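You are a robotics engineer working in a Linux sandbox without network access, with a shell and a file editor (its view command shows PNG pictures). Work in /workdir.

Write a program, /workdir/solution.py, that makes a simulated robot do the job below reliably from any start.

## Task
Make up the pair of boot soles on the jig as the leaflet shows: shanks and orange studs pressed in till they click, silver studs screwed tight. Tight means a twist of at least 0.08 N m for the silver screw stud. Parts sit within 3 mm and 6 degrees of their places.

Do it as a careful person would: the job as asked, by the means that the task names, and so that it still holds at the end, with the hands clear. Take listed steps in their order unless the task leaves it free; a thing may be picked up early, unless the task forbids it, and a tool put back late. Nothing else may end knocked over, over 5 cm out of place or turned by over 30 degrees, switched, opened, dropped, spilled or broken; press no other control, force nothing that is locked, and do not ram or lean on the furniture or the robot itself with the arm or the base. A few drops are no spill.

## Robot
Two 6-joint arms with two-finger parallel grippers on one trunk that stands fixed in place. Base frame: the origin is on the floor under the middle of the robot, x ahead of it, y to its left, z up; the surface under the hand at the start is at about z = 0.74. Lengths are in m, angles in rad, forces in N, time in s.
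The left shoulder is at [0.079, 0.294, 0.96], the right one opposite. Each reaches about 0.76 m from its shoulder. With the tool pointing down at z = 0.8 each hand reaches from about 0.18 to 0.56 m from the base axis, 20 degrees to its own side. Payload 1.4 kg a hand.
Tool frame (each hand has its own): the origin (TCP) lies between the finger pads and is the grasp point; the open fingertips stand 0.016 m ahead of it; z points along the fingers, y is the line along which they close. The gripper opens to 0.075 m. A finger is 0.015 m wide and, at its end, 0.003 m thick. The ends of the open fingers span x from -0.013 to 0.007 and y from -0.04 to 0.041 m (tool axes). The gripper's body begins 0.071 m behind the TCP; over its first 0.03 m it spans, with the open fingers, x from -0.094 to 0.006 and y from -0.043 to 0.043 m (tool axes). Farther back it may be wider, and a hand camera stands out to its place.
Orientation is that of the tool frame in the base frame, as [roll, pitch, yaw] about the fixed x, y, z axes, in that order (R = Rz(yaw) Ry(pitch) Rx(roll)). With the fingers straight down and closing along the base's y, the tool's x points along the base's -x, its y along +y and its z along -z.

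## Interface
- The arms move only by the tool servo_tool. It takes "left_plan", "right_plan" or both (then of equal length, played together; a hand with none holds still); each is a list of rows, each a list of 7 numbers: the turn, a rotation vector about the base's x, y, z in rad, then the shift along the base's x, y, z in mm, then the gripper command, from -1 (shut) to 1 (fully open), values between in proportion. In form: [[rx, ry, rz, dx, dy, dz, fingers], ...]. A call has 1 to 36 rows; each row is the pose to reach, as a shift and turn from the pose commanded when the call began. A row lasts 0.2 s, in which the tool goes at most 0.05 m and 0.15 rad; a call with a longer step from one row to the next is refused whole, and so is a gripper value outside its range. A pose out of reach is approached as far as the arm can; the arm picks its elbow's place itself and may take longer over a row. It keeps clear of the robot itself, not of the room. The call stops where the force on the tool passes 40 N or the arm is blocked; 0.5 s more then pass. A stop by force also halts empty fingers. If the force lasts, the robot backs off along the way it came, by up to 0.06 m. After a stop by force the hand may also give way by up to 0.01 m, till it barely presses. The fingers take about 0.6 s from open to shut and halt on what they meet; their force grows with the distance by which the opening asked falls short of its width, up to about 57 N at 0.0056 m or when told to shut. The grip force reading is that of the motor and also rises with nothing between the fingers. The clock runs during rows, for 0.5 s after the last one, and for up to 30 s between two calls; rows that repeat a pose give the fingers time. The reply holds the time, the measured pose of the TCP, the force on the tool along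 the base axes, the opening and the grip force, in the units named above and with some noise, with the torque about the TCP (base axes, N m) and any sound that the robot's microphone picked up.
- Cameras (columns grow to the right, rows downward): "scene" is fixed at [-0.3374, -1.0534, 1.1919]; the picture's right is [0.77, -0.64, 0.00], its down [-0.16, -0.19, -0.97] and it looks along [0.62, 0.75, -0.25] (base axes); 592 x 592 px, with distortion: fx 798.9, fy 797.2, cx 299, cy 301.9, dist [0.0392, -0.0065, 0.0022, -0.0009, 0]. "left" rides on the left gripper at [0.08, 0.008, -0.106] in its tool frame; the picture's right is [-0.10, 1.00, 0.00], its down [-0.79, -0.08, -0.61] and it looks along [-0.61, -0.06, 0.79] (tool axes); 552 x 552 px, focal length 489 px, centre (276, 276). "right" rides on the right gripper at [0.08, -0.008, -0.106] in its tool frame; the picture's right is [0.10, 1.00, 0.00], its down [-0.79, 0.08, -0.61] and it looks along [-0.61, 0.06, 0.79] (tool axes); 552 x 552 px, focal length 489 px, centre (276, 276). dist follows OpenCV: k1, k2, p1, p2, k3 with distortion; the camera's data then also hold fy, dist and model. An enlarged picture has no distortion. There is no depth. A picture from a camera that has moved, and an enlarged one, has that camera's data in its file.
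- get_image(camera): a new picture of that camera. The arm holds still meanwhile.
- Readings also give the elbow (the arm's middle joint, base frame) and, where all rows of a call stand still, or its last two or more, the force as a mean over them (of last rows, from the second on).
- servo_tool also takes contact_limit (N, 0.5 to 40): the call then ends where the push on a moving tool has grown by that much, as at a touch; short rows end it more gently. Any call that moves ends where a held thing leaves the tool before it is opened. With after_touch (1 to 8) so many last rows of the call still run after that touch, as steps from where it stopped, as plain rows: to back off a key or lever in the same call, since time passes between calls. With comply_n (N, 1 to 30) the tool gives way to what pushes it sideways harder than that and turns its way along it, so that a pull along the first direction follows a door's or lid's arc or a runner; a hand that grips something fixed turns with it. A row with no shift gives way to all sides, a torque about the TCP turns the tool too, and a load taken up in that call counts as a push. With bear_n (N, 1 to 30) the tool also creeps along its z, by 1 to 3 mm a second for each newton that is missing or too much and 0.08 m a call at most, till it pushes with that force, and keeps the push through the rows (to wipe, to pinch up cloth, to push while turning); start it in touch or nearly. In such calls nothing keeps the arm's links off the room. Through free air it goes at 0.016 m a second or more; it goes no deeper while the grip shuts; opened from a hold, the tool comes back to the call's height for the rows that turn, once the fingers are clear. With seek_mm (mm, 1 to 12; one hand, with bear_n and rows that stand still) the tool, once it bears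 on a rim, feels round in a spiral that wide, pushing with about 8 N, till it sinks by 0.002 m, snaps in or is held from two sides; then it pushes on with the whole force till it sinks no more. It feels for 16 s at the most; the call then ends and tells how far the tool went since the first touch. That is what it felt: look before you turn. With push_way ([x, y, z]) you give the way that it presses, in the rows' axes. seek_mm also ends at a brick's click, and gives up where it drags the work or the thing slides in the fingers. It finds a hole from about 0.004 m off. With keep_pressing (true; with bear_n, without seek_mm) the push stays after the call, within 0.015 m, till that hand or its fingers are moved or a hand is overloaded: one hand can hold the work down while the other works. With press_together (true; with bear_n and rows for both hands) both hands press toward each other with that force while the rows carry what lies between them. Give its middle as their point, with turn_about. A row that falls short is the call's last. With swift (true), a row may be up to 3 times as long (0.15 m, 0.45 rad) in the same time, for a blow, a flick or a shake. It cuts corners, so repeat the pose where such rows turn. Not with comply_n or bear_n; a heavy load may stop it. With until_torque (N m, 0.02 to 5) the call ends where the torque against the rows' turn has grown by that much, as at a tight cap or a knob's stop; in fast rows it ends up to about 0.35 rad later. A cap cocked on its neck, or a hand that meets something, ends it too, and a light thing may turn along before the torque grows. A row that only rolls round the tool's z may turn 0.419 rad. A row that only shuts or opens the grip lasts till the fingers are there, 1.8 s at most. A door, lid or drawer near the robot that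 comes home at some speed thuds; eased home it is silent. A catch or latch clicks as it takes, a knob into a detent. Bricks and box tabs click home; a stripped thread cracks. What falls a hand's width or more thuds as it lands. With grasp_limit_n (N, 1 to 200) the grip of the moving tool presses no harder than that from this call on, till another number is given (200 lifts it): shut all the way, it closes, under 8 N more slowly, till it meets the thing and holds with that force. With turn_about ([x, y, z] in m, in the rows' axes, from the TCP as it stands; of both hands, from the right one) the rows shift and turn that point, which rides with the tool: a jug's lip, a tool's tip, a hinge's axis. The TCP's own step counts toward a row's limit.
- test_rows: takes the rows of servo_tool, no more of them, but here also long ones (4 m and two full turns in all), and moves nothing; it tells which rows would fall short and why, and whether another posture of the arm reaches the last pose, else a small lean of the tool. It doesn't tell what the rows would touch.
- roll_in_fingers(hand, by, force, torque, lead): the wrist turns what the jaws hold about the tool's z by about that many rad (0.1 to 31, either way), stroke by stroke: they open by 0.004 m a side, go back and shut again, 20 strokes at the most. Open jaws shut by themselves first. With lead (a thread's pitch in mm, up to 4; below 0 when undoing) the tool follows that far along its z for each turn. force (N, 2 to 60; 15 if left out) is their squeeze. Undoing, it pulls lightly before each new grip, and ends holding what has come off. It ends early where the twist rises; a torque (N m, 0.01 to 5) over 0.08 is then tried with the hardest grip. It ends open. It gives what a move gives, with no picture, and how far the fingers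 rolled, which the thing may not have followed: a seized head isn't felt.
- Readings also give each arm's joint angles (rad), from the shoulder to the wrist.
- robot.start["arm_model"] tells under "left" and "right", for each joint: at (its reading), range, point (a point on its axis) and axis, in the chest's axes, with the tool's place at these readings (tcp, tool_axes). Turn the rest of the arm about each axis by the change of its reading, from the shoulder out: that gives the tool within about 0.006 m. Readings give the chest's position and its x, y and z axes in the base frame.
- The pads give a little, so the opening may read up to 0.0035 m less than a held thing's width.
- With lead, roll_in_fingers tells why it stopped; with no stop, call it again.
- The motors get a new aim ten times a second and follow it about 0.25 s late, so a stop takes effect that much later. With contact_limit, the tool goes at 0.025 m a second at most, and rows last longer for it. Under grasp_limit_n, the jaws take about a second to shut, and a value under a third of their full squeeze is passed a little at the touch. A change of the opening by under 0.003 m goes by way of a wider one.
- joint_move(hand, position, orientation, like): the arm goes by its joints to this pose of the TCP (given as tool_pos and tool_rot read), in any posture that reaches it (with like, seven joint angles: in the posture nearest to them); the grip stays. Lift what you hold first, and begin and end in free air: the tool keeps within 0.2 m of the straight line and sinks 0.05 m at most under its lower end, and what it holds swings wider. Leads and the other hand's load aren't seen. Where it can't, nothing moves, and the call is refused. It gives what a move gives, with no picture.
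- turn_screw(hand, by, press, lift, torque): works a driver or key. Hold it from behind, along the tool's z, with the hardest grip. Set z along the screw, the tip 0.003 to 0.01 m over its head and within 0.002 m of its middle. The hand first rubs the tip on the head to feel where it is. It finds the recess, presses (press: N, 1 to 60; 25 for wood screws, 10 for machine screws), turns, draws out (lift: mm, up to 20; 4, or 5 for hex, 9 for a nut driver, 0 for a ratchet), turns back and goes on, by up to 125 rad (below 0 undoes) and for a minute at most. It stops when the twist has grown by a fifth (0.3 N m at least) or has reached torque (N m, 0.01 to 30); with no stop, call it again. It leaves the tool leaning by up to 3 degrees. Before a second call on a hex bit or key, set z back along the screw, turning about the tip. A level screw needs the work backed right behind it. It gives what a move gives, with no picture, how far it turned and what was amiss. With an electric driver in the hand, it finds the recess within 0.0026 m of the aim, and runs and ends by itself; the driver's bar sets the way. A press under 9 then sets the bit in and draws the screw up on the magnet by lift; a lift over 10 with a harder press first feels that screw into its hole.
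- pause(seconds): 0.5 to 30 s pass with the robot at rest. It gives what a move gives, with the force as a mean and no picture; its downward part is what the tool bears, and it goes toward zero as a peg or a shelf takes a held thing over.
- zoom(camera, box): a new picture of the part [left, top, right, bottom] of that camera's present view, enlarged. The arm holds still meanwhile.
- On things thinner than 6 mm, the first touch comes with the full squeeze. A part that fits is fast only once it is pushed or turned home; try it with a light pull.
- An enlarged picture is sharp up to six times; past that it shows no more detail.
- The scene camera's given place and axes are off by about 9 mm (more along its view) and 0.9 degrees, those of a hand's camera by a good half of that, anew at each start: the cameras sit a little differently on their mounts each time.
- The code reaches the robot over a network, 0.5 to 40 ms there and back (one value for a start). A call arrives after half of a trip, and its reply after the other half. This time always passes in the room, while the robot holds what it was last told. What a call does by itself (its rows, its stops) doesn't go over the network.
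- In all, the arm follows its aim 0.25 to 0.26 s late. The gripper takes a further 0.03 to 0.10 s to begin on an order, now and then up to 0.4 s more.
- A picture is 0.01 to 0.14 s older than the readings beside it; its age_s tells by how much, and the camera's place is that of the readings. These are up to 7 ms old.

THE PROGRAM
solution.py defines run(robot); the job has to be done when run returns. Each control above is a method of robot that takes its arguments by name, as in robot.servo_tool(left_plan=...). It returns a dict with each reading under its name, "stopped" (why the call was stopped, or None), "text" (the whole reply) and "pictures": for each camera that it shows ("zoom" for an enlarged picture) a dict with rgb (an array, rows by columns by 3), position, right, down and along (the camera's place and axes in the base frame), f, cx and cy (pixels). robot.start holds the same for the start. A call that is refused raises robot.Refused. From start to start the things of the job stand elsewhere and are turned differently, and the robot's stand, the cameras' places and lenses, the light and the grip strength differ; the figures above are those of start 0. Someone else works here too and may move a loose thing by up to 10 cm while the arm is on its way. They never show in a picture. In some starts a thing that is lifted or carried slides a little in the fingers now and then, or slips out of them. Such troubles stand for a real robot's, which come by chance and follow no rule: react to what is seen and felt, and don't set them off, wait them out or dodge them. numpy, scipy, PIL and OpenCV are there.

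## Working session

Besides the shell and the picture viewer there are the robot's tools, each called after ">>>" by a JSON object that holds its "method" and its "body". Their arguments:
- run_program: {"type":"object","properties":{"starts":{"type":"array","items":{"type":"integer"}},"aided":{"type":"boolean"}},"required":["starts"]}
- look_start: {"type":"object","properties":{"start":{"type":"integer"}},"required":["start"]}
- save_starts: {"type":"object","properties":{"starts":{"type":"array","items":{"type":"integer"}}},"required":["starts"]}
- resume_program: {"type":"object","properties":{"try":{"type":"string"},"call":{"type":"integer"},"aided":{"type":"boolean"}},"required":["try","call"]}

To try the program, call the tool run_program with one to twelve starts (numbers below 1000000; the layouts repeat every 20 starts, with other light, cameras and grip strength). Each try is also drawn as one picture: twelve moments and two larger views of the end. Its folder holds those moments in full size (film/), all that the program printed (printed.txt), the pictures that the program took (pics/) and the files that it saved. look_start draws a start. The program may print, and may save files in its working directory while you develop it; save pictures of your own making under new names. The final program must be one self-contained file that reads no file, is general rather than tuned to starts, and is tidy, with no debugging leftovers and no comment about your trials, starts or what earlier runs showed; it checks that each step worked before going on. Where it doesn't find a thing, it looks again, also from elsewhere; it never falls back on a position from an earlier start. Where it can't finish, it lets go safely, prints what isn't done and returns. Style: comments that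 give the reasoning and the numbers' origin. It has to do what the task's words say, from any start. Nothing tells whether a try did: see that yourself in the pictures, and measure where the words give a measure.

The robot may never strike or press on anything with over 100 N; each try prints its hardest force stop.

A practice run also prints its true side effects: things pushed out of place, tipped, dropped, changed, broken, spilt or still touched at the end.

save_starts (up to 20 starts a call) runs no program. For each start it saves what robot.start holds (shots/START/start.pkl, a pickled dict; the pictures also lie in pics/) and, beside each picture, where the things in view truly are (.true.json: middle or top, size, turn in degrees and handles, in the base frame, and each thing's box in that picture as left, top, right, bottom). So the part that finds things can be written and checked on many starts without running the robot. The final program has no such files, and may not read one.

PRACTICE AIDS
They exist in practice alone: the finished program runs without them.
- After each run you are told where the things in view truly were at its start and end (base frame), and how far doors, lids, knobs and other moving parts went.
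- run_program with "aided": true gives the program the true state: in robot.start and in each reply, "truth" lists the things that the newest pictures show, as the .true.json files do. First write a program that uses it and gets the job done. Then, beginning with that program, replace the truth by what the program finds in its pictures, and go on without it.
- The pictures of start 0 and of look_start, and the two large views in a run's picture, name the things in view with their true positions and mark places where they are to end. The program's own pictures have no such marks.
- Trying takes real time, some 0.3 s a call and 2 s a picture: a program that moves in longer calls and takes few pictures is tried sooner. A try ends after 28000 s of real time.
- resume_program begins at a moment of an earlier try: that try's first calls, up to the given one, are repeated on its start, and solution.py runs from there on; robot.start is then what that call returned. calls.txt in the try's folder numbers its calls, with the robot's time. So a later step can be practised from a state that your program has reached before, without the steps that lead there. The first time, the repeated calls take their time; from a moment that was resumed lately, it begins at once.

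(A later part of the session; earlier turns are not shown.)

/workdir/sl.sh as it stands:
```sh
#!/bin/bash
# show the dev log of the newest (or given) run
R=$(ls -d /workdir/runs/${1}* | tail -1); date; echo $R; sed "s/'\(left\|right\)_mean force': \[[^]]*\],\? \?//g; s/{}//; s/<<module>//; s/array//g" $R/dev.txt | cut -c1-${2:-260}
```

>>> {"method": "run_program", "body": {"starts": [122,123,124,125,126,127,128,129,130,131,132,133]}}

```text
start 122: the program ran to its end; ended at 1211 s after 696 calls; force stops 0; side effects: none; picture: runs/046_start122/film.png
truly, at the start (base frame, m): left boot sole middle [0.557, 0.375, 0.757], turned -85.0 degrees; right boot sole middle [0.561, -0.442, 0.757], turned -87.0 degrees; yellow clamp bar middle [0.658, -0.322, 0.758], turned -89.0 degrees; black shank middle [0.612, 0.253, 0.754], turned 7.0 degrees; orange stud middle [0.521, 0.216, 0.756], turned -83.0 degrees; orange stud middle [0.515, 0.266, 0.756], turned -83.0 degrees; orange stud middle [0.566, 0.222, 0.756], turned -83.0 degrees; orange stud middle [0.56, 0.271, 0.756], turned -83.0 degrees; silver screw stud middle [0.476, 0.211, 0.757], turned -83.0 degrees; silver screw stud middle [0.47, 0.26, 0.757], turned -83.0 degrees; black shank middle [0.598, -0.313, 0.754], turned 1.0 degrees; orange stud middle [0.502, -0.291, 0.756], turned -89.0 degrees; orange stud middle [0.504, -0.341, 0.756], turned -89.0 degrees; orange stud middle [0.547, -0.29, 0.756], turned -89.0 degrees; orange stud middle [0.549, -0.34, 0.756], turned -89.0 degrees; silver screw stud middle [0.457, -0.292, 0.757], turned -89.0 degrees
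truly, at the end (base frame, m): left boot sole middle [0.567, 0.069, 0.756], turned -91.0 degrees; right boot sole middle [0.567, -0.039, 0.756], turned -91.0 degrees; yellow clamp bar middle [0.511, 0.016, 0.766], turned 90.0 degrees; black shank middle [0.561, 0.072, 0.762], turned 90.0 degrees; orange stud middle [0.659, 0.085, 0.764], turned -84.0 degrees; orange stud middle [0.659, 0.044, 0.764], turned -94.0 degrees; orange stud middle [0.614, 0.098, 0.764], turned -98.0 degrees; orange stud middle [0.613, 0.04, 0.764], turned -103.0 degrees; silver screw stud middle [0.468, 0.089, 0.766], turned -28.0 degrees; silver screw stud middle [0.468, 0.051, 0.766], turned -32.0 degrees; black shank middle [0.561, -0.042, 0.762], turned 89.0 degrees; orange stud middle [0.659, -0.016, 0.764], turned -87.0 degrees; orange stud middle [0.659, -0.057, 0.764], turned -44.0 degrees; orange stud middle [0.613, -0.01, 0.764], turned -73.0 degrees; orange stud middle [0.613, -0.068, 0.764], turned -55.0 degrees; silver screw stud middle [0.468, -0.019, 0.766], turned 34.0 degrees
Trying again: the clamp bar lay askew.
Both soles are made up.

start 123: the program ran to its end; ended at 1250 s after 677 calls; force stops 0; side effects: none; picture: runs/046_start123/film.png
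truly, at the start (base frame, m): left boot sole middle [0.581, 0.353, 0.757], turned -97.0 degrees; right boot sole middle [0.567, -0.428, 0.757], turned -88.0 degrees; yellow clamp bar middle [0.667, -0.31, 0.758], turned -90.0 degrees; black shank middle [0.61, 0.222, 0.754], turned -5.0 degrees; orange stud middle [0.513, 0.205, 0.756], turned -95.0 degrees; orange stud middle [0.517, 0.255, 0.756], turned -95.0 degrees; orange stud middle [0.558, 0.201, 0.756], turned -95.0 degrees; orange stud middle [0.562, 0.251, 0.756], turned -95.0 degrees; silver screw stud middle [0.468, 0.209, 0.757], turned -95.0 degrees; silver screw stud middle [0.472, 0.258, 0.757], turned -95.0 degrees; black shank middle [0.607, -0.3, 0.754], turned 0.0 degrees; orange stud middle [0.512, -0.275, 0.756], turned -90.0 degrees; orange stud middle [0.512, -0.325, 0.756], turned -90.0 degrees; orange stud middle [0.557, -0.275, 0.756], turned -90.0 degrees; orange stud middle [0.557, -0.325, 0.756], turned -90.0 degrees; silver screw stud middle [0.467, -0.275, 0.757], turned -90.0 degrees
truly, at the end (base frame, m): left boot sole middle [0.567, 0.069, 0.756], turned -91.0 degrees; right boot sole middle [0.567, -0.039, 0.756], turned -91.0 degrees; yellow clamp bar middle [0.511, 0.015, 0.766], turned 90.0 degrees; black shank middle [0.561, 0.072, 0.762], turned 90.0 degrees; orange stud middle [0.659, 0.044, 0.764], turned -89.0 degrees; orange stud middle [0.66, 0.085, 0.764], turned -86.0 degrees; orange stud middle [0.613, 0.039, 0.764], turned -103.0 degrees; orange stud middle [0.614, 0.097, 0.764], turned -98.0 degrees; silver screw stud middle [0.468, 0.051, 0.766], turned -32.0 degrees; silver screw stud middle [0.469, 0.089, 0.766], turned -29.0 degrees; black shank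 middle [0.561, -0.042, 0.762], turned -91.0 degrees; orange stud middle [0.659, -0.016, 0.764], turned -89.0 degrees; orange stud middle [0.659, -0.057, 0.764], turned -44.0 degrees; orange stud middle [0.613, -0.011, 0.764], turned -75.0 degrees; orange stud middle [0.613, -0.069, 0.764], turned -56.0 degrees; silver screw stud middle [0.468, -0.019, 0.766], turned 33.0 degrees
Trying again: the clamp bar lay askew.
Trying again: the clamp bar lay askew.
Both soles are made up.

start 124: the program ran to its end; ended at 1232 s after 664 calls; force stops 0; side effects: none; picture: runs/046_start124/film.png
truly, at the start (base frame, m): left boot sole middle [0.567, 0.343, 0.757], turned -92.0 degrees; right boot sole middle [0.558, -0.436, 0.757], turned -88.0 degrees; yellow clamp bar middle [0.658, -0.318, 0.758], turned -90.0 degrees; black shank middle [0.607, 0.215, 0.754], turned 0.0 degrees; orange stud middle [0.512, 0.19, 0.756], turned -90.0 degrees; orange stud middle [0.512, 0.24, 0.756], turned -90.0 degrees; orange stud middle [0.557, 0.19, 0.756], turned -90.0 degrees; orange stud middle [0.557, 0.24, 0.756], turned -90.0 degrees; silver screw stud middle [0.467, 0.19, 0.757], turned -90.0 degrees; silver screw stud middle [0.467, 0.24, 0.757], turned -90.0 degrees; black shank middle [0.598, -0.308, 0.754], turned 0.0 degrees; orange stud middle [0.503, -0.283, 0.756], turned -90.0 degrees; orange stud middle [0.503, -0.333, 0.756], turned -90.0 degrees; orange stud middle [0.548, -0.283, 0.756], turned -90.0 degrees; orange stud middle [0.548, -0.333, 0.756], turned -90.0 degrees; silver screw stud middle [0.458, -0.284, 0.757], turned -90.0 degrees
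truly, at the end (base frame, m): left boot sole middle [0.567, 0.069, 0.756], turned -91.0 degrees; right boot sole middle [0.567, -0.039, 0.756], turned -91.0 degrees; yellow clamp bar middle [0.511, 0.016, 0.766], turned 90.0 degrees; black shank middle [0.561, 0.072, 0.762], turned 90.0 degrees; orange stud middle [0.66, 0.085, 0.764], turned -86.0 degrees; orange stud middle [0.659, 0.044, 0.764], turned -89.0 degrees; orange stud middle [0.614, 0.098, 0.764], turned -98.0 degrees; orange stud middle [0.613, 0.04, 0.764], turned -104.0 degrees; silver screw stud middle [0.468, 0.051, 0.766], turned -31.0 degrees; silver screw stud middle [0.469, 0.089, 0.766], turned -28.0 degrees; black shank middle [0.561, -0.042, 0.762], turned 89.0 degrees; orange stud middle [0.659, -0.016, 0.764], turned -90.0 degrees; orange stud middle [0.658, -0.057, 0.764], turned -44.0 degrees; orange stud middle [0.613, -0.01, 0.764], turned -74.0 degrees; orange stud middle [0.612, -0.068, 0.764], turned -55.0 degrees; silver screw stud middle [0.468, -0.019, 0.766], turned 34.0 degrees
Trying again: the clamp bar lay askew.
Trying again: the clamp bar lay askew.
Both soles are made up.

start 125: the program ran to its end; ended at 1192 s after 648 calls; force stops 0; side effects: none; picture: runs/046_start125/film.png
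truly, at the start (base frame, m): left boot sole middle [0.567, 0.343, 0.757], turned -92.0 degrees; right boot sole middle [0.555, -0.433, 0.757], turned -86.0 degrees; yellow clamp bar middle [0.651, -0.312, 0.758], turned -88.0 degrees; black shank middle [0.607, 0.215, 0.754], turned 0.0 degrees; orange stud middle [0.512, 0.19, 0.756], turned -90.0 degrees; orange stud middle [0.512, 0.24, 0.756], turned -90.0 degrees; orange stud middle [0.557, 0.19, 0.756], turned -90.0 degrees; orange stud middle [0.557, 0.24, 0.756], turned -90.0 degrees; silver screw stud middle [0.467, 0.19, 0.757], turned -90.0 degrees; silver screw stud middle [0.467, 0.24, 0.757], turned -90.0 degrees; black shank middle [0.591, -0.304, 0.754], turned 2.0 degrees; orange stud middle [0.495, -0.282, 0.756], turned -88.0 degrees; orange stud middle [0.497, -0.332, 0.756], turned -88.0 degrees; orange stud middle [0.54, -0.281, 0.756], turned -88.0 degrees; orange stud middle [0.542, -0.331, 0.756], turned -88.0 degrees; silver screw stud middle [0.45, -0.283, 0.757], turned -88.0 degrees
truly, at the end (base frame, m): left boot sole middle [0.567, 0.069, 0.756], turned -91.0 degrees; right boot sole middle [0.566, -0.039, 0.756], turned -91.0 degrees; yellow clamp bar middle [0.51, 0.016, 0.766], turned 90.0 degrees; black shank middle [0.561, 0.072, 0.762], turned 90.0 degrees; orange stud middle [0.659, 0.085, 0.764], turned -85.0 degrees; orange stud middle [0.659, 0.044, 0.764], turned -89.0 degrees; orange stud middle [0.613, 0.098, 0.764], turned -99.0 degrees; orange stud middle [0.613, 0.04, 0.764], turned -103.0 degrees; silver screw stud middle [0.468, 0.089, 0.766], turned -29.0 degrees; silver screw stud middle [0.468, 0.051, 0.766], turned -32.0 degrees; black shank middle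 [0.56, -0.042, 0.762], turned 89.0 degrees; orange stud middle [0.659, -0.016, 0.764], turned -87.0 degrees; orange stud middle [0.658, -0.057, 0.764], turned -42.0 degrees; orange stud middle [0.613, -0.01, 0.764], turned -72.0 degrees; orange stud middle [0.612, -0.068, 0.764], turned -53.0 degrees; silver screw stud middle [0.468, -0.019, 0.766], turned 34.0 degrees
Both soles are made up.

start 126: the program ran to its end; ended at 592 s after 360 calls; force stops 0; side effects: none; picture: runs/046_start126/film.png
truly, at the start (base frame, m): left boot sole middle [0.567, 0.343, 0.757], turned -92.0 degrees; right boot sole middle [0.557, -0.437, 0.757], turned -86.0 degrees; yellow clamp bar middle [0.653, -0.317, 0.758], turned -88.0 degrees; black shank middle [0.607, 0.215, 0.754], turned 0.0 degrees; orange stud middle [0.512, 0.19, 0.756], turned -90.0 degrees; orange stud middle [0.512, 0.24, 0.756], turned -90.0 degrees; orange stud middle [0.557, 0.19, 0.756], turned -90.0 degrees; orange stud middle [0.557, 0.24, 0.756], turned -90.0 degrees; silver screw stud middle [0.467, 0.19, 0.757], turned -90.0 degrees; silver screw stud middle [0.467, 0.24, 0.757], turned -90.0 degrees; black shank middle [0.593, -0.308, 0.754], turned 2.0 degrees; orange stud middle [0.497, -0.286, 0.756], turned -88.0 degrees; orange stud middle [0.499, -0.336, 0.756], turned -88.0 degrees; orange stud middle [0.542, -0.285, 0.756], turned -88.0 degrees; orange stud middle [0.544, -0.335, 0.756], turned -88.0 degrees; silver screw stud middle [0.452, -0.287, 0.757], turned -88.0 degrees
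truly, at the end (base frame, m): left boot sole middle [0.567, 0.068, 0.756], turned -90.0 degrees; right boot sole middle [0.567, -0.039, 0.756], turned -90.0 degrees; yellow clamp bar middle [0.511, 0.015, 0.766], turned 90.0 degrees; black shank middle [0.607, 0.215, 0.754], turned 0.0 degrees; orange stud middle [0.512, 0.19, 0.756], turned -90.0 degrees; orange stud middle [0.512, 0.24, 0.756], turned -90.0 degrees; orange stud middle [0.557, 0.19, 0.756], turned -90.0 degrees; orange stud middle [0.557, 0.24, 0.756], turned -90.0 degrees; silver screw stud middle [0.467, 0.19, 0.757], turned -90.0 degrees; silver screw stud middle [0.467, 0.24, 0.757], turned -90.0 degrees; black shank middle [0.612, -0.281, 0.76], turned 86.0 degrees; orange stud middle [0.498, -0.286, 0.756], turned -88.0 degrees; orange stud middle [0.499, -0.336, 0.756], turned -88.0 degrees; orange stud middle [0.543, -0.285, 0.756], turned -88.0 degrees; orange stud middle [0.544, -0.335, 0.756], turned -88.0 degrees; silver screw stud middle [0.453, -0.287, 0.757], turned -88.0 degrees
Trying again: the clamp bar lay askew.
Trying again: the right arm was stopped: stopped in row 13 (right hand): the held thing left the tool; the commanded pose is now the measured one.
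Trying again: the shank let the fingers close to 8 mm.
Trying again: the shank let the fingers close to 8 mm.
Trying again: the shank let the fingers close to 8 mm.
Trying again: the shank let the fingers close to 8 mm.
Trying again: the shank let the fingers close to 8 mm.
Trying again: the shank let the fingers close to 8 mm.
Trying again: the shank let the fingers close to 8 mm.
Trying again: the shank let the fingers close to 8 mm.
Trying again: the shank let the fingers close to 8 mm.
Trying again: the shank let the fingers close to 8 mm.
Stopped, because the shank let the fingers close to 8 mm. Not done or not finished: right shank, left shank, left orange studs, right orange studs, right silver studs, left silver studs

start 127: the program ran to its end; ended at 1152 s after 617 calls; force stops 0; side effects: none; picture: runs/046_start127/film.png
truly, at the start (base frame, m): left boot sole middle [0.567, 0.343, 0.757], turned -92.0 degrees; right boot sole middle [0.557, -0.429, 0.757], turned -82.0 degrees; yellow clamp bar middle [0.644, -0.301, 0.758], turned -84.0 degrees; black shank middle [0.607, 0.215, 0.754], turned 0.0 degrees; orange stud middle [0.512, 0.19, 0.756], turned -90.0 degrees; orange stud middle [0.512, 0.24, 0.756], turned -90.0 degrees; orange stud middle [0.557, 0.19, 0.756], turned -90.0 degrees; orange stud middle [0.557, 0.24, 0.756], turned -90.0 degrees; silver screw stud middle [0.467, 0.19, 0.757], turned -90.0 degrees; silver screw stud middle [0.467, 0.24, 0.757], turned -90.0 degrees; black shank middle [0.584, -0.297, 0.754], turned 6.0 degrees; orange stud middle [0.486, -0.282, 0.756], turned -84.0 degrees; orange stud middle [0.492, -0.332, 0.756], turned -84.0 degrees; orange stud middle [0.531, -0.278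, 0.756], turned -84.0 degrees; orange stud middle [0.536, -0.327, 0.756], turned -84.0 degrees; silver screw stud middle [0.442, -0.287, 0.757], turned -84.0 degrees
truly, at the end (base frame, m): left boot sole middle [0.567, 0.069, 0.756], turned -91.0 degrees; right boot sole middle [0.567, -0.039, 0.756], turned -91.0 degrees; yellow clamp bar middle [0.511, 0.016, 0.766], turned 90.0 degrees; black shank middle [0.561, 0.072, 0.762], turned 89.0 degrees; orange stud middle [0.66, 0.085, 0.764], turned -86.0 degrees; orange stud middle [0.659, 0.044, 0.764], turned -86.0 degrees; orange stud middle [0.614, 0.097, 0.764], turned -98.0 degrees; orange stud middle [0.613, 0.039, 0.764], turned -104.0 degrees; silver screw stud middle [0.468, 0.051, 0.766], turned -33.0 degrees; silver screw stud middle [0.469, 0.089, 0.766], turned -28.0 degrees; black shank middle [0.561, -0.042, 0.762], turned 89.0 degrees; orange stud middle [0.659, -0.016, 0.764], turned -44.0 degrees; orange stud middle [0.658, -0.057, 0.764], turned -44.0 degrees; orange stud middle [0.613, -0.011, 0.764], turned -51.0 degrees; orange stud middle [0.612, -0.069, 0.764], turned -56.0 degrees; silver screw stud middle [0.468, -0.019, 0.766], turned 34.0 degrees
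Both soles are made up.

start 128: the program ran to its end; ended at 1211 s after 662 calls; force stops 0; side effects: none; picture: runs/046_start128/film.png
truly, at the start (base frame, m): left boot sole middle [0.557, 0.37, 0.757], turned -86.0 degrees; right boot sole middle [0.567, -0.428, 0.757], turned -88.0 degrees; yellow clamp bar middle [0.667, -0.31, 0.758], turned -90.0 degrees; black shank middle [0.61, 0.247, 0.754], turned 6.0 degrees; orange stud middle [0.519, 0.212, 0.756], turned -84.0 degrees; orange stud middle [0.513, 0.261, 0.756], turned -84.0 degrees; orange stud middle [0.563, 0.217, 0.756], turned -84.0 degrees; orange stud middle [0.558, 0.266, 0.756], turned -84.0 degrees; silver screw stud middle [0.474, 0.207, 0.757], turned -84.0 degrees; silver screw stud middle [0.469, 0.256, 0.757], turned -84.0 degrees; black shank middle [0.607, -0.3, 0.754], turned 0.0 degrees; orange stud middle [0.512, -0.275, 0.756], turned -90.0 degrees; orange stud middle [0.512, -0.325, 0.756], turned -90.0 degrees; orange stud middle [0.557, -0.275, 0.756], turned -90.0 degrees; orange stud middle [0.557, -0.325, 0.756], turned -90.0 degrees; silver screw stud middle [0.467, -0.275, 0.757], turned -90.0 degrees
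truly, at the end (base frame, m): left boot sole middle [0.567, 0.069, 0.756], turned -91.0 degrees; right boot sole middle [0.567, -0.039, 0.756], turned -91.0 degrees; yellow clamp bar middle [0.511, 0.015, 0.766], turned 90.0 degrees; black shank middle [0.561, 0.072, 0.762], turned 90.0 degrees; orange stud middle [0.659, 0.085, 0.764], turned -86.0 degrees; orange stud middle [0.659, 0.044, 0.764], turned -88.0 degrees; orange stud middle [0.613, 0.098, 0.764], turned -93.0 degrees; orange stud middle [0.613, 0.04, 0.764], turned -103.0 degrees; silver screw stud middle [0.468, 0.089, 0.766], turned -28.0 degrees; silver screw stud middle [0.468, 0.051, 0.766], turned -32.0 degrees; black shank middle [0.56, -0.042, 0.762], turned -91.0 degrees; orange stud middle [0.659, -0.016, 0.764], turned -88.0 degrees; orange stud middle [0.658, -0.057, 0.764], turned -44.0 degrees; orange stud middle [0.613, -0.01, 0.764], turned -74.0 degrees; orange stud middle [0.612, -0.068, 0.764], turned -55.0 degrees; silver screw stud middle [0.468, -0.019, 0.766], turned 34.0 degrees
Trying again: the clamp bar lay askew.
Both soles are made up.

start 129: the program ran to its end; ended at 1255 s after 697 calls; force stops 0; side effects: none; picture: runs/046_start129/film.png
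truly, at the start (base frame, m): left boot sole middle [0.576, 0.349, 0.757], turned -94.0 degrees; right boot sole middle [0.568, -0.438, 0.757], turned -85.0 degrees; yellow clamp bar middle [0.662, -0.315, 0.758], turned -87.0 degrees; black shank middle [0.612, 0.22, 0.754], turned -2.0 degrees; orange stud middle [0.516, 0.199, 0.756], turned -92.0 degrees; orange stud middle [0.518, 0.249, 0.756], turned -92.0 degrees; orange stud middle [0.561, 0.197, 0.756], turned -92.0 degrees; orange stud middle [0.562, 0.247, 0.756], turned -92.0 degrees; silver screw stud middle [0.471, 0.2, 0.757], turned -92.0 degrees; silver screw stud middle [0.473, 0.25, 0.757], turned -92.0 degrees; black shank middle [0.601, -0.308, 0.754], turned 3.0 degrees; orange stud middle [0.505, -0.288, 0.756], turned -87.0 degrees; orange stud middle [0.508, -0.338, 0.756], turned -87.0 degrees; orange stud middle [0.55, -0.286, 0.756], turned -87.0 degrees; orange stud middle [0.553, -0.336, 0.756], turned -87.0 degrees; silver screw stud middle [0.46, -0.29, 0.757], turned -87.0 degrees
truly, at the end (base frame, m): left boot sole middle [0.567, 0.069, 0.756], turned -91.0 degrees; right boot sole middle [0.567, -0.039, 0.756], turned -91.0 degrees; yellow clamp bar middle [0.511, 0.015, 0.766], turned 90.0 degrees; black shank middle [0.561, 0.072, 0.762], turned 90.0 degrees; orange stud middle [0.659, 0.044, 0.764], turned -90.0 degrees; orange stud middle [0.659, 0.085, 0.764], turned -86.0 degrees; orange stud middle [0.613, 0.039, 0.764], turned -105.0 degrees; orange stud middle [0.613, 0.097, 0.764], turned -100.0 degrees; silver screw stud middle [0.468, 0.051, 0.766], turned -32.0 degrees; silver screw stud middle [0.468, 0.089, 0.766], turned -28.0 degrees; black shank middle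 [0.561, -0.042, 0.762], turned 88.0 degrees; orange stud middle [0.659, -0.016, 0.764], turned -45.0 degrees; orange stud middle [0.659, -0.057, 0.764], turned -51.0 degrees; orange stud middle [0.613, -0.011, 0.764], turned -48.0 degrees; orange stud middle [0.612, -0.069, 0.764], turned -53.0 degrees; silver screw stud middle [0.468, -0.019, 0.766], turned 34.0 degrees
Trying again: the clamp bar lay askew.
Both soles are made up.

start 130: the program ran to its end; ended at 1113 s after 595 calls; force stops 0; side effects: none; picture: runs/046_start130/film.png
truly, at the start (base frame, m): left boot sole middle [0.565, 0.368, 0.757], turned -89.0 degrees; right boot sole middle [0.552, -0.439, 0.757], turned -86.0 degrees; yellow clamp bar middle [0.649, -0.318, 0.758], turned -88.0 degrees; black shank middle [0.611, 0.241, 0.754], turned 3.0 degrees; orange stud middle [0.517, 0.212, 0.756], turned -87.0 degrees; orange stud middle [0.515, 0.262, 0.756], turned -87.0 degrees; orange stud middle [0.562, 0.214, 0.756], turned -87.0 degrees; orange stud middle [0.56, 0.264, 0.756], turned -87.0 degrees; silver screw stud middle [0.472, 0.21, 0.757], turned -87.0 degrees; silver screw stud middle [0.47, 0.26, 0.757], turned -87.0 degrees; black shank middle [0.588, -0.31, 0.754], turned 2.0 degrees; orange stud middle [0.493, -0.287, 0.756], turned -88.0 degrees; orange stud middle [0.494, -0.337, 0.756], turned -88.0 degrees; orange stud middle [0.538, -0.286, 0.756], turned -88.0 degrees; orange stud middle [0.539, -0.336, 0.756], turned -88.0 degrees; silver screw stud middle [0.448, -0.289, 0.757], turned -88.0 degrees
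truly, at the end (base frame, m): left boot sole middle [0.568, 0.069, 0.756], turned -91.0 degrees; right boot sole middle [0.567, -0.039, 0.756], turned -91.0 degrees; yellow clamp bar middle [0.511, 0.016, 0.766], turned 90.0 degrees; black shank middle [0.562, 0.072, 0.762], turned 90.0 degrees; orange stud middle [0.66, 0.085, 0.764], turned -90.0 degrees; orange stud middle [0.659, 0.044, 0.764], turned -94.0 degrees; orange stud middle [0.614, 0.097, 0.764], turned -97.0 degrees; orange stud middle [0.613, 0.039, 0.764], turned -101.0 degrees; silver screw stud middle [0.469, 0.089, 0.766], turned -28.0 degrees; silver screw stud middle [0.468, 0.051, 0.766], turned -33.0 degrees; orange stud middle [0.659, -0.057, 0.764], turned -41.0 degrees; orange stud middle [0.612, -0.069, 0.764], turned -53.0 degrees; silver screw stud middle [0.468, -0.019, 0.766], turned 35.0 degrees; left sole board middle [0.567, 0.31, 0.746], turned -87.0 degrees; sole jig middle [0.567, 0.015, 0.758], turned -90.0 degrees; right sole board middle [0.55, -0.381, 0.746], turned -88.0 degrees
Both soles are made up.

start 131: the program ran to its end; ended at 750 s after 416 calls; force stops 0; side effects: none; picture: runs/046_start131/film.png
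truly, at the start (base frame, m): left boot sole middle [0.572, 0.345, 0.757], turned -89.0 degrees; right boot sole middle [0.567, -0.428, 0.757], turned -88.0 degrees; yellow clamp bar middle [0.667, -0.31, 0.758], turned -90.0 degrees; black shank middle [0.619, 0.22, 0.754], turned 3.0 degrees; orange stud middle [0.526, 0.19, 0.756], turned -87.0 degrees; orange stud middle [0.523, 0.24, 0.756], turned -87.0 degrees; orange stud middle [0.57, 0.192, 0.756], turned -87.0 degrees; orange stud middle [0.568, 0.242, 0.756], turned -87.0 degrees; silver screw stud middle [0.481, 0.187, 0.757], turned -87.0 degrees; silver screw stud middle [0.478, 0.237, 0.757], turned -87.0 degrees; black shank middle [0.607, -0.3, 0.754], turned 0.0 degrees; orange stud middle [0.512, -0.275, 0.756], turned -90.0 degrees; orange stud middle [0.512, -0.325, 0.756], turned -90.0 degrees; orange stud middle [0.557, -0.275, 0.756], turned -90.0 degrees; orange stud middle [0.557, -0.325, 0.756], turned -90.0 degrees; silver screw stud middle [0.467, -0.275, 0.757], turned -90.0 degrees
truly, at the end (base frame, m): left boot sole middle [0.602, 0.151, 0.78], turned 6.0 degrees; right boot sole middle [0.567, -0.039, 0.756], turned -90.0 degrees; yellow clamp bar middle [0.667, -0.31, 0.758], turned -90.0 degrees; orange stud middle [0.523, 0.242, 0.756], turned -86.0 degrees; silver screw stud middle [0.482, 0.189, 0.757], turned -87.0 degrees; silver screw stud middle [0.479, 0.239, 0.757], turned -86.0 degrees; black shank middle [0.607, -0.3, 0.754], turned 0.0 degrees; orange stud middle [0.512, -0.275, 0.756], turned -90.0 degrees; orange stud middle [0.512, -0.325, 0.756], turned -90.0 degrees; orange stud middle [0.557, -0.275, 0.756], turned -90.0 degrees; orange stud middle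 [0.557, -0.325, 0.756], turned -90.0 degrees; silver screw stud middle [0.467, -0.275, 0.757], turned -90.0 degrees; silver screw stud middle [0.467, -0.325, 0.757], turned -90.0 degrees; left sole board middle [0.576, 0.29, 0.746], turned -86.0 degrees; sole jig middle [0.567, 0.015, 0.758], turned -90.0 degrees; right sole board middle [0.567, -0.37, 0.746], turned -90.0 degrees
Trying again: the left arm was stopped: stopped in row 16 (left hand): the held thing left the tool; the commanded pose is now the measured one.
Trying again: the left sole let the fingers close to 8 mm.
Trying again: the left hand did not find the left sole.
Trying again: the left hand did not find the left sole.
Trying again: the left hand did not find the left sole.
Trying again: the left hand did not find the left sole.
Trying again: the left hand did not find the left sole.
Trying again: the left hand did not find the left sole.
Trying again: the left hand did not find the left sole.
Trying again: the left hand did not find the left sole.
Trying again: the left hand did not find the left sole.
Stopped, because the left hand did not find the left sole. Not done or not finished: left sole, the clamp bar, right shank, left shank, left orange studs, right orange studs, right silver studs, left silver studs

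start 132: the program ran to its end; ended at 1250 s after 663 calls; force stops 0; side effects: none; picture: runs/046_start132/film.png
truly, at the start (base frame, m): left boot sole middle [0.565, 0.347, 0.757], turned -91.0 degrees; right boot sole middle [0.55, -0.436, 0.757], turned -92.0 degrees; yellow clamp bar middle [0.659, -0.326, 0.758], turned -94.0 degrees; black shank middle [0.608, 0.22, 0.754], turned 1.0 degrees; orange stud middle [0.513, 0.193, 0.756], turned -89.0 degrees; orange stud middle [0.512, 0.243, 0.756], turned -89.0 degrees; orange stud middle [0.558, 0.194, 0.756], turned -89.0 degrees; orange stud middle [0.557, 0.244, 0.756], turned -89.0 degrees; silver screw stud middle [0.468, 0.192, 0.757], turned -89.0 degrees; silver screw stud middle [0.467, 0.242, 0.757], turned -89.0 degrees; black shank middle [0.6, -0.312, 0.754], turned -4.0 degrees; orange stud middle [0.507, -0.28, 0.756], turned -94.0 degrees; orange stud middle [0.503, -0.329, 0.756], turned -94.0 degrees; orange stud middle [0.552, -0.283, 0.756], turned -94.0 degrees; orange stud middle [0.548, -0.333, 0.756], turned -94.0 degrees; silver screw stud middle [0.462, -0.276, 0.757], turned -94.0 degrees
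truly, at the end (base frame, m): left boot sole middle [0.567, 0.069, 0.756], turned -91.0 degrees; right boot sole middle [0.567, -0.039, 0.756], turned -90.0 degrees; yellow clamp bar middle [0.511, 0.016, 0.766], turned -90.0 degrees; black shank middle [0.561, 0.072, 0.762], turned 89.0 degrees; orange stud middle [0.659, 0.085, 0.764], turned -87.0 degrees; orange stud middle [0.659, 0.044, 0.764], turned -89.0 degrees; orange stud middle [0.614, 0.098, 0.764], turned -102.0 degrees; orange stud middle [0.613, 0.04, 0.764], turned -104.0 degrees; silver screw stud middle [0.469, 0.089, 0.766], turned -30.0 degrees; silver screw stud middle [0.468, 0.051, 0.766], turned -35.0 degrees; black shank middle [0.561, -0.042, 0.762], turned -91.0 degrees; orange stud middle [0.658, -0.057, 0.764], turned -91.0 degrees; orange stud middle [0.659, -0.016, 0.764], turned -90.0 degrees; orange stud middle [0.612, -0.069, 0.764], turned -78.0 degrees; orange stud middle [0.613, -0.011, 0.764], turned -72.0 degrees; silver screw stud middle [0.467, -0.057, 0.766], turned 30.0 degrees
Trying again: the clamp bar lay askew.
Trying again: the orange stud is no longer where it was seen.
Trying again: the orange stud is no longer where it was seen.
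Both soles are made up.

start 133: the program ran to its end; ended at 1172 s after 623 calls; force stops 0; side effects: none; picture: runs/046_start133/film.png
truly, at the start (base frame, m): left boot sole middle [0.567, 0.358, 0.757], turned -88.0 degrees; right boot sole middle [0.547, -0.44, 0.757], turned -94.0 degrees; yellow clamp bar middle [0.658, -0.333, 0.758], turned -96.0 degrees; black shank middle [0.616, 0.233, 0.754], turned 4.0 degrees; orange stud middle [0.523, 0.202, 0.756], turned -86.0 degrees; orange stud middle [0.519, 0.252, 0.756], turned -86.0 degrees; orange stud middle [0.568, 0.205, 0.756], turned -86.0 degrees; orange stud middle [0.564, 0.255, 0.756], turned -86.0 degrees; silver screw stud middle [0.478, 0.199, 0.757], turned -86.0 degrees; silver screw stud middle [0.475, 0.249, 0.757], turned -86.0 degrees; black shank middle [0.6, -0.317, 0.754], turned -6.0 degrees; orange stud middle [0.507, -0.283, 0.756], turned -96.0 degrees; orange stud middle [0.503, -0.333, 0.756], turned -96.0 degrees; orange stud middle [0.552, -0.287, 0.756], turned -96.0 degrees; orange stud middle [0.547, -0.337, 0.756], turned -96.0 degrees; silver screw stud middle [0.463, -0.278, 0.757], turned -96.0 degrees
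truly, at the end (base frame, m): left boot sole middle [0.567, 0.069, 0.756], turned -91.0 degrees; right boot sole middle [0.567, -0.039, 0.756], turned -91.0 degrees; yellow clamp bar middle [0.511, 0.015, 0.766], turned -90.0 degrees; black shank middle [0.561, 0.072, 0.762], turned 90.0 degrees; orange stud middle [0.659, 0.085, 0.764], turned -88.0 degrees; orange stud middle [0.659, 0.044, 0.764], turned -92.0 degrees; orange stud middle [0.613, 0.097, 0.764], turned -96.0 degrees; orange stud middle [0.613, 0.039, 0.764], turned -106.0 degrees; silver screw stud middle [0.468, 0.089, 0.766], turned -29.0 degrees; silver screw stud middle [0.468, 0.051, 0.766], turned -33.0 degrees; black shank middle [0.561, -0.042, 0.762], turned -91.0 degrees; orange stud middle [0.658, -0.057, 0.764], turned -92.0 degrees; orange stud middle [0.659, -0.016, 0.764], turned -89.0 degrees; orange stud middle [0.612, -0.069, 0.764], turned -79.0 degrees; orange stud middle [0.613, -0.011, 0.764], turned -70.0 degrees; silver screw stud middle [0.467, -0.057, 0.766], turned 32.0 degrees
Trying again: the right arm was stopped: stopped in row 14 (right hand): the held thing left the tool; the commanded pose is now the measured one.
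Trying again: the clamp bar lay askew.
Both soles are made up.
```

```bash
cd /workdir && ls runs/046_start126 | head -20 && ./sl.sh 046_start126 200 | awk '/===== 4/{f=1} f' | head -90
```

```text
calls.txt
ck_106.pkl
ck_28.pkl
ck_48.pkl
ck_69.pkl
dev.txt
film
film.png
moves.pkl
o001.jpg
o002.jpg
o003.jpg
o004.jpg
o005.jpg
o006.jpg
o007.jpg
o008.jpg
o009.jpg
o010.jpg
o011.jpg
===== 4 right shank 19:51:48
   PLAN shank turn 180 shift 0 [25.0 0.0 6.0]
#107 t=197.2  right go<take<once  (3, ([-0.9, -1.1, 19.9])) -> [506.5 5.5 793.8] F [-6.1, -1.8, -0.2] M [0.05, -0.09, -0.03] w 0.0303 0.0   2.0s
#108 t=205.1  right go<take<once  (36, ([75.6, -319.8, 8.0])) -> [582.7 -313.7 809.3] F [-3.2, -0.9, 0.6] M [-0.01, 0.03, 0.0] w 0.025 0.1   5.0s
#109 t=206.4  right go<take<once  (4, ([3.8, 3.7, -12.4])) -> [586.7 -310.7 798.0] F [-1.2, -0.5, 0.1] M [0.04, 0.02, 0.0] w 0.025 0.1   0.8s
#110 pic 42 right ['see_loose', 'take'] 1.0s
   fit see_loose share 0.69 n 99 x [0.4 1.8 -0.5 0.0 0.1 0.2 -0.6 0.0 0.0] doubt [0.7 0.2 0.7 0.3 0.3 0.2] T [603.9 -304.0 752.0] [0.1 0.1 -87.6]
#111 t=208.9  right land<take<once  (9, ([10.2, 6.4, -23.5])) -> [598.4 -304.2 774.9] F [-3.5, -0.2, -0.5] M [0.03, 0.0, 0.03] w 0.025 0.0   1.2s
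   LAND lead [0.8 0.0 -2.8] [-0.4 -0.0 -0.0] off [1.4 0.1 0.4] [-0.1 -0.5 -0.1]
#112 pic 43 right ['see_loose', 'take'] 1.3s
   fit see_loose share 0.91 n 113 x [0.1 0.2 -0.1 0.1 -0.1 0.0 -0.5 0.0 0.0] doubt [0.8 0.1 0.6 0.3 0.2 0.2] T [604.1 -304.1 751.9] [0.1 0.0 -87.6]
#113 t=210.1  right press<take<once  (3, ([-4.7, 0.8, -8.5])) -> [597.3 -304.1 771.1] F [-0.9, -0.6, 1.9] M [0.08, 0.01, 0.0] w 0.025 0.1   1.3s
   PRESS (2,)  moved [-1.1 0.1 -3.9] [-0.1 0.8 0.0]
#114 pic 44 right ['see_loose', 'take'] 1.0s
   fit see_loose share 0.83 n 102 x [-1.1 -0.4 -0.1 0.0 0.1 0.1 -0.9 0.0 0.0] doubt [0.3 0.1 0.2 0.3 0.2 0.2] T [603.6 -303.0 752.3] [0.2 0.1 -87.5]
#115 t=212.7  right land<settle<take  (10, ([4.0, 0.2, 7.1])) -> [597.6 -304.0 774.2] F [-1.3, -0.1, 0.2] M [0.02, 0.05, -0.03] w 0.025 0.1   2.0s
   LAND lead [0.5 0.5 -3.3] [-0.2 -0.0 -0.2] off [0.5 -0.7 0.8] [-0.3 -0.0 0.2]
#116 t=214.0  right jaws<take<once  (3, ([0.0, 0.0, 0.0])) -> [597.3 -303.9 773.1] F [-1.6, -1.0, 1.5] M [0.01, 0.03, 0.06] w 0.0129 57.9   1.2s
#117 t=217.2  right go<enter<once  (26, ([-42.2, 251.5, 28.2])) -> [589.2 -194.3 817.9] F [-4.4, -1.8, -0.7] M [0.04, -0.03, 0.06] w 0.0 44.0 stopped in row 13 (right hand): the held thing left the to
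   TEXT ['stopped in row 13 (right hand): the held thing left the tool; the commanded pose is now the measured one']
PRINT Trying again: the right arm was stopped: stopped in row 13 (right hand): the held thing left the tool; the commanded pose is now the measured one.
#118 t=218.6  right go<search<locate  (4, ([0.2, -0.1, 22.0])) -> [587.7 -196.0 833.4] F [0.4, 0.2, -0.7] M [-0.02, -0.04, 0.02] w 0.0 43.7   0.8s
#119 t=223.0  right go<search<locate  (17, ([-140.3, -117.7, 59.4])) -> [449.8 -317.1 903.4] F [0.2, -0.8, 0.4] M [0.01, -0.01, 0.03] w 0.075 0.0   2.1s
#120 pic 45 right ['search', 'locate'] 1.2s
   fit fits_on share 0.56 n 34 x [0.3 -1.9 0.0 -0.0 0.0 -5.8 0.4 0.0 0.0] doubt [0.7 0.3 0.5 0.1 0.1 0.6] T [615.6 -257.1 752.5] [-0.0 0.0 12.2]
   fit fits_on share 1.00 n 36 x [0.3 -0.2 0.0 0.0 0.0 0.3 -0.1 0.0] doubt [0.3 0.2 0.5 0.1 0.1 4.9] T [507.8 -332.5 752.5] [0.0 0.0 0.3]
   fit fits_on share 1.00 n 36 x [0.1 -0.1 0.0 0.0 0.0 -0.1 -0.0 0.0] doubt [0.3 0.2 0.5 0.1 0.1 4.9] T [505.9 -282.5 752.5] [0.0 0.0 -0.1]
   fit fits_on share 1.00 n 33 x [0.2 -0.1 -0.0 -0.0 -0.0 0.1 -0.1 0.0] doubt [0.4 0.2 0.5 0.1 0.1 4.9] T [552.8 -330.8 752.5] [-0.0 -0.0 0.1]
   fit fits_on share 1.00 n 33 x [0.2 -0.0 0.0 0.0 0.0 -0.1 0.0 0.0] doubt [0.4 0.2 0.5 0.1 0.1 4.8] T [550.9 -280.8 752.5] [0.0 0.0 -0.1]
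   fit fits_on share 0.86 n 109 x [-1.1 0.6 0.0 -0.0 -0.0 -3.8 -0.1 0.1 0.0 0.2] doubt [0.2 0.1 0.5 0.1 0.1 1.5] T [462.4 -334.2 752.5] [-0.0 -0.0 2.2]
   fit fits_on share 0.63 n 80 x [-0.4 1.8 -0.0 0.0 -0.0 -2.5 -0.0 -0.1 -0.0 0.1] doubt [0.2 0.2 0.5 0.1 0.1 2.1] T [462.4 -333.2 752.5] [0.0 0.0 23.5]
   fit fits_on share 0.83 n 95 x [-0.5 1.2 0.0 -0.0 -0.0 11.6 -0.1 0.1 0.0 0.2] doubt [0.2 0.2 0.5 0.1 0.1 1.8] T [462.4 -334.1 752.5] [-0.0 -0.0 57.6]
   fit fits_on share 0.78 n 98 x [-0.7 -0.3 0.0 0.0 0.0 1.1 -0.1 0.3 -0.0 0.1] doubt [0.2 0.1 0.5 0.1 0.1 1.5] T [460.6 -284.1 752.5] [0.0 0.0 1.1]
   fit fits_on share 0.76 n 96 x [-0.8 0.1 0.0 0.0 -0.0 -11.7 -0.1 0.2 0.0 0.2] doubt [0.2 0.1 0.5 0.1 0.1 1.8] T [460.5 -284.0 752.5] [0.0 0.0 8.3]
   fit fits_on share 0.66 n 82 x [-1.0 -0.3 0.0 -0.0 0.0 5.9 -0.0 0.1 0.1 0.2] doubt [0.2 0.1 0.5 0.1 0.1 2.1] T [460.7 -284.7 752.5] [-0.0 0.0 45.9]
   fit fits_on share 0.48 n 30 x [0.1 -0.2 0.0 -0.0 -0.0 2.5 0.1 -0.0 0.0 -0.0] doubt [0.8 0.3 0.5 0.1 0.1 3.8] T [616.7 -99.4 752.5] [-0.0 -0.0 26.5]
   fit fits_on share 0.48 n 23 x [-0.9 1.7 -0.0 -0.0 -0.0 2.3 0.0 -0.0 -0.0 0.0] doubt [0.8 0.6 0.5 0.1 0.1 4.4] T [614.7 -98.6 752.5] [-0.0 -0.0 46.3]
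   fit fits_on share 0.60 n 27 x [-1.0 4.2 -0.0 -0.0 0.0 -0.2 0.0 -0.1 0.0 0.1] doubt [0.8 0.8 0.5 0.1 0.1 3.6] T [612.4 -98.3 752.5] [-0.0 -0.0 63.8]
#121 t=225.9  right go<search<locate  (9, ([-28.7, 10.8, -0.1])) -> [420.8 -305.3 903.2] F [-0.3, -0.4, 0.2] M [-0.04, 0.0, 0.0] w 0.075 0.1   1.4s
#122 pic 46 right ['search', 'locate'] 0.8s
   fit fits_on share 0.59 n 33 x [-0.2 -1.9 0.0 0.0 0.0 0.2 0.7 0.0 0.0] doubt [0.8 0.2 0.5 0.1 0.1 0.6] T [615.9 -257.8 752.5] [0.0 0.0 12.2]
   fit fits_on share 1.00 n 34 x [0.1 -0.2 -0.0 0.0 0.0 -0.3 -0.2 0.0] doubt [0.4 0.2 0.5 0.1 0.1 4.8] T [507.8 -332.5 752.5] [0.0 0.0 -0.3]
   fit fits_on share 1.00 n 34 x [0.0 -0.1 -0.0 0.0 0.0 -0.1 -0.0 0.0] doubt [0.4 0.2 0.5 0.1 0.1 4.9] T [505.9 -282.5 752.5] [0.0 0.0 -0.1]
   fit fits_on share 1.00 n 31 x [0.2 -0.1 -0.0 -0.0 -0.0 -0.0 -0.2 0.0] doubt [0.5 0.2 0.5 0.1 0.1 4.9] T [552.9 -330.9 752.5] [-0.0 -0.0 -0.0]
   fit fits_on share 1.00 n 30 x [0.0 -0.1 -0.0 0.0 0.0 -0.2 -0.1 0.0] doubt [0.5 0.2 0.5 0.1 0.1 4.9] T [551.0 -280.8 752.5] [0.0 0.0 -0.2]
   fit fits_on share 0.88 n 98 x [-1.1 0.5 0.0 -0.0 -0.0 -3.8 -0.1 0.1 0.1 0.2] doubt [0.3 0.1 0.5 0.1 0.1 1.7] T [462.4 -334.0 752.5] [-0.0 -0.0 2.2]
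   fit fits_on share 0.66 n 77 x [-0.7 1.5 0.0 0.0 -0.0 -6.9 0.1 0.0 -0.0 0.2] doubt [0.2 0.2 0.5 0.1 0.1 2.3] T [462.3 -333.4 752.5] [0.0 -0.0 19.1]
   fit fits_on share 0.87 n 98 x [-0.6 1.2 0.0 -0.0 0.0 9.4 -0.1 0.1 0.0 0.4] doubt [0.2 0.2 0.5 0.1 0.1 2.0] T [462.3 -334.0 752.5] [-0.0 0.0 55.4]
   fit fits_on share 0.87 n 97 x [-1.0 0.1 0.1 0.0 -0.0 1.3 -0.1 0.3 0.1 0.1] doubt [0.3 0.1 0.5 0.1 0.1 1.7] T [460.7 -284.1 752.6] [0.0 -0.0 1.3]
   fit fits_on share 0.76 n 76 x [-1.1 0.3 0.0 0.0 -0.0 -8.9 -0.1 0.1 0.1 0.2] doubt [0.3 0.1 0.5 0.1 0.1 2.2] T [460.5 -284.3 752.5] [0.0 -0.0 11.1]
   fit fits_on share 0.72 n 84 x [-1.1 0.8 0.0 0.0 0.0 6.1 -0.0 0.1 -0.1 0.3] doubt [0.3 0.2 0.5 0.1 0.1 2.3] T [460.3 -284.4 752.5] [-0.0 0.0 46.1]
#123 t=229.2  right go<search<locate  (11, ([100.7, -0.0, -2.2])) -> [522.4 -304.1 902.3] F [-0.2, -0.7, -0.4] M [-0.02, 0.01, 0.0] w 0.075 0.0   1.6s
#124 pic 47 right ['search', 'locate'] 0.9s
   fit fits_on share 0.53 n 41 x [0.7 -0.9 0.0 0.0 -0.0 0.1 -0.1 0.0 0.0] doubt [0.5 0.3 0.5 0.1 0.1 0.5] T [615.9 -256.6 752.5] [0.0 -0.0 12.1]
   fit fits_on share 1.00 n 44 x [0.1 -0.0 -0.0 0.0 0.0 -0.2 -0.1 0.0] doubt [0.3 0.1 0.5 0.1 0.1 4.7] T [553.2 -330.4 752.5] [0.0 0.0 -0.2]
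   fit fits_on share 1.00 n 44 x [0.1 -0.0 -0.0 -0.0 0.0 -0.2 -0.0 0.0] doubt [0.3 0.1 0.5 0.1 0.1 4.6] T [551.3 -280.5 752.5] [-0.0 0.0 -0.2]
   fit fits_on share 0.33 n 27 x [2.0 1.3 0.1 -0.0 0.0 -1.2 0.1 -0.1 -0.0 -0.0] doubt [0.8 0.4 0.5 0.1 0.1 4.2] T [677.0 -98.9 752.6] [-0.0 -0.0 10.8]
   fit fits_on share 0.31 n 30 x [3.5 -1.9 0.1 -0.0 0.0 0.1 0.1 -0.1 -0.0 0.0] doubt [0.8 0.3 0.5 0.1 0.1 3.5] T [679.5 -100.4 752.6] [-0.0 0.0 32.1]
   fit fits_on share 0.24 n 23 x [2.3 -3.0 0.1 -0.0 0.0 0.7 0.1 -0.0 0.0 0.0] doubt [0.8 0.4 0.5 0.1 0.1 4.4] T [679.2 -100.7 752.6] [-0.0 0.0 52.7]
#125 t=232.6  right go<search<locate  (12, ([-101.4, -97.7, 2.4])) -> [419.8 -401.8 903.6] F [-0.5, -0.8, 0.2] M [0.01, 0.0, 0.0] w 0.075 0.1   1.5s
#126 pic 48 right ['search', 'locate'] 0.8s
   fit fits_on share 1.00 n 34 x [0.1 -0.1 -0.0 -0.0 -0.0 -0.1 -0.1 0.0] doubt [0.4 0.2 0.5 0.1 0.1 4.9] T [508.0 -333.5 752.5] [-0.0 -0.0 -0.1]
   fit fits_on share 1.00 n 33 x [0.3 0.1 -0.0 -0.0 -0.0 -0.1 -0.1 0.0] doubt [0.4 0.3 0.5 0.1 0.1 4.9] T [506.1 -283.4 752.5] [-0.0 -0.0 -0.1]
   fit fits_on share 1.00 n 30 x [0.2 -0.1 -0.0 -0.0 -0.0 -0.1 -0.2 0.0] doubt [0.5 0.3 0.5 0.1 0.1 4.9] T [553.0 -331.8 752.5] [-0.0 -0.0 -0.1]
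   fit fits_on share 0.75 n 82 x [-0.8 0.1 0.1 0.0 -0.0 -7.2 -0.1 0.3 0.1 0.3] doubt [0.3 0.2 0.5 0.1 0.1 2.1] T [462.6 -335.2 752.6] [0.0 -0.0 4.8]
   fit fits_on share 0.59 n 66 x [-1.5 0.3 0.0 0.0 0.0 -2.4 0.0 -0.1 -0.1 0.4] doubt [0.3 0.1 0.5 0.1 0.1 2.6] T [462.0 -335.7 752.5] [0.0 0.0 29.6]
   fit fits_on share 0.75 n 83 x [-0.5 0.6 0.1 -0.0 -0.0 6.5 -0.1 0.3 0.0 0.3] doubt [0.3 0.2 0.5 0.1 0.1 2.0] T [462.6 -335.2 752.6] [0.0 -0.0 58.5]
   fit fits_on share 0.77 n 85 x [-1.3 0.1 0.0 -0.0 -0.0 3.4 -0.2 0.2 0.1 0.1] doubt [0.4 0.1 0.5 0.1 0.1 2.2] T [461.0 -285.4 752.5] [-0.0 -0.0 57.4]
   fit fits_on share 0.79 n 86 x [-1.3 0.9 0.0 0.0 -0.0 -6.6 -0.1 0.2 -0.0 0.2] doubt [0.3 0.2 0.5 0.1 0.1 2.0] T [460.6 -285.4 752.5] [0.0 -0.0 67.4]
   fit fits_on share 0.58 n 65 x [-0.8 1.2 0.0 -0.0 0.0 -0.5 0.0 0.0 -0.0 0.1] doubt [0.3 0.3 0.5 0.1 0.1 2.7] T [460.7 -285.3 752.5] [-0.0 -0.0 93.5]
#127 t=235.8  right go<search<locate  (11, ([100.7, -0.4, -2.4])) -> [520.9 -403.7 902.4] F [0.9, -0.1, -0.8] M [-0.03, 0.03, 0.03] w 0.075 0.0   1.5s
#128 pic 49 right ['search', 'locate'] 1.1s
   fit fits_on share 0.56 n 42 x [-0.4 0.2 -0.0 0.0 -0.0 0.9 -1.2 0.0 0.0] doubt [0.5 0.3 0.5 0.1 0.1 0.5] T [615.3 -254.2 752.5] [0.0 -0.0 12.9]
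   fit fits_on share 1.00 n 43 x [0.1 -0.1 -0.0 -0.0 -0.0 -0.6 -0.0 0.0] doubt [0.3 0.2 0.5 0.1 0.1 4.7] T [553.6 -330.8 752.5] [-0.0 -0.0 -0.6]
   fit fits_on share 1.00 n 45 x [0.4 0.3 0.0 -0.0 -0.0 -0.1 -0.1 0.0] doubt [0.3 0.3 0.5 0.1 0.1 4.7] T [551.8 -280.7 752.5] [-0.0 -0.0 -0.1]
#129 t=239.3  right go<search<locate  (14, ([-200.4, 98.1, 1.9])) -> [321.7 -303.2 902.1] F [-0.1, 0.0, 0.7] M [0.03, -0.02, -0.01] w 0.075 0.0   1.6s
#130 pic 50 right ['search', 'locate'] 1.0s
   fit fits_on share 1.00 n 26 x [0.7 -0.4 0.0 -0.0 -0.0 0.1 -0.2 0.0] doubt [0.6 0.2 0.5 0.1 0.1 4.9] T [507.8 -333.8 752.5] [-0.0 -0.0 0.1]
   fit fits_on share 1.00 n 26 x [0.7 -0.1 0.0 -0.0 -0.0 -0.1 -0.2 0.0] doubt [0.6 0.2 0.5 0.1 0.1 4.9] T [505.8 -283.8 752.5] [-0.0 -0.0 -0.1]
   fit fits_on share 1.00 n 24 x [0.5 -0.3 0.0 0.0 -0.0 -0.2 -0.3 0.0] doubt [0.8 0.2 0.5 0.1 0.1 4.9] T [552.7 -332.2 752.5] [0.0 -0.0 -0.2]
   fit fits_on share 1.00 n 24 x [0.7 -0.1 0.0 -0.0 -0.0 0.1 -0.2 0.0] doubt [0.8 0.2 0.5 0.1 0.1 4.9] T [550.6 -282.2 752.5] [-0.0 -0.0 0.1]
   fit fits_on share 0.91 n 91 x [-2.9 1.4 -0.1 0.0 -0.0 0.8 -0.2 0.1 -0.1 0.2] doubt [0.5 0.2 0.5 0.1 0.1 2.4] T [462.1 -335.0 752.4] [0.0 -0.0 6.8]
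   fit fits_on share 0.80 n 78 x [-2.6 2.3 -0.0 0.0 -0.0 -6.1 -0.1 0.1 -0.1 0.3] doubt [0.4 0.3 0.5 0.1 0.1 2.9] T [461.9 -335.0 752.5] [0.0 -0.0 19.9]
   fit fits_on share 0.73 n 73 x [-1.6 2.8 -0.1 -0.0 -0.0 5.9 -0.2 0.1 -0.1 0.1] doubt [0.3 0.4 0.5 0.1 0.1 2.9] T [462.1 -335.2 752.4] [-0.0 -0.0 51.9]
   fit fits_on share 0.74 n 72 x [-2.2 1.9 -0.0 0.0 -0.0 -3.8 -0.1 0.1 -0.0 0.2] doubt [0.4 0.3 0.5 0.1 0.1 3.1] T [459.9 -284.9 752.5] [0.0 -0.0 26.2]
   fit fits_on share 0.76 n 75 x [-1.5 2.0 -0.0 -0.0 -0.0 4.8 -0.2 0.2 0.1 0.1] doubt [0.4 0.3 0.5 0.1 0.1 2.8] T [460.2 -285.4 752.5] [-0.0 -0.0 54.8]
   fit fits_on share 0.82 n 70 x [-0.7 2.3 -0.0 -0.0 -0.0 -4.6 -0.2 0.3 0.0 0.0] doubt [0.3 0.4 0.5 0.1 0.1 2.6] T [460.4 -285.4 752.5] [-0.0 -0.0 65.4]
#131 t=242.8  right go<search<locate  (12, ([102.3, 117.6, 0.5])) -> [423.9 -187.0 903.8] F [0.1, 0.4, 1.0] M [-0.01, 0.06, 0.04] w 0.075 0.0   1.7s
#132 pic 51 right ['search', 'locate'] 0.8s
   fit fits_on share 0.95 n 89 x [-0.4 -3.8 0.0 -0.0 -0.0 -5.0 0.0 -0.9] doubt [0.4 0.5 0.5 0.1 0.1 0.5] T [521.9 25.1 752.5] [0.0 -0.0 91.0]
```

View /workdir/runs/046_start126/film.png

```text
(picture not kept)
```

View /workdir/runs/046_start131/film.png

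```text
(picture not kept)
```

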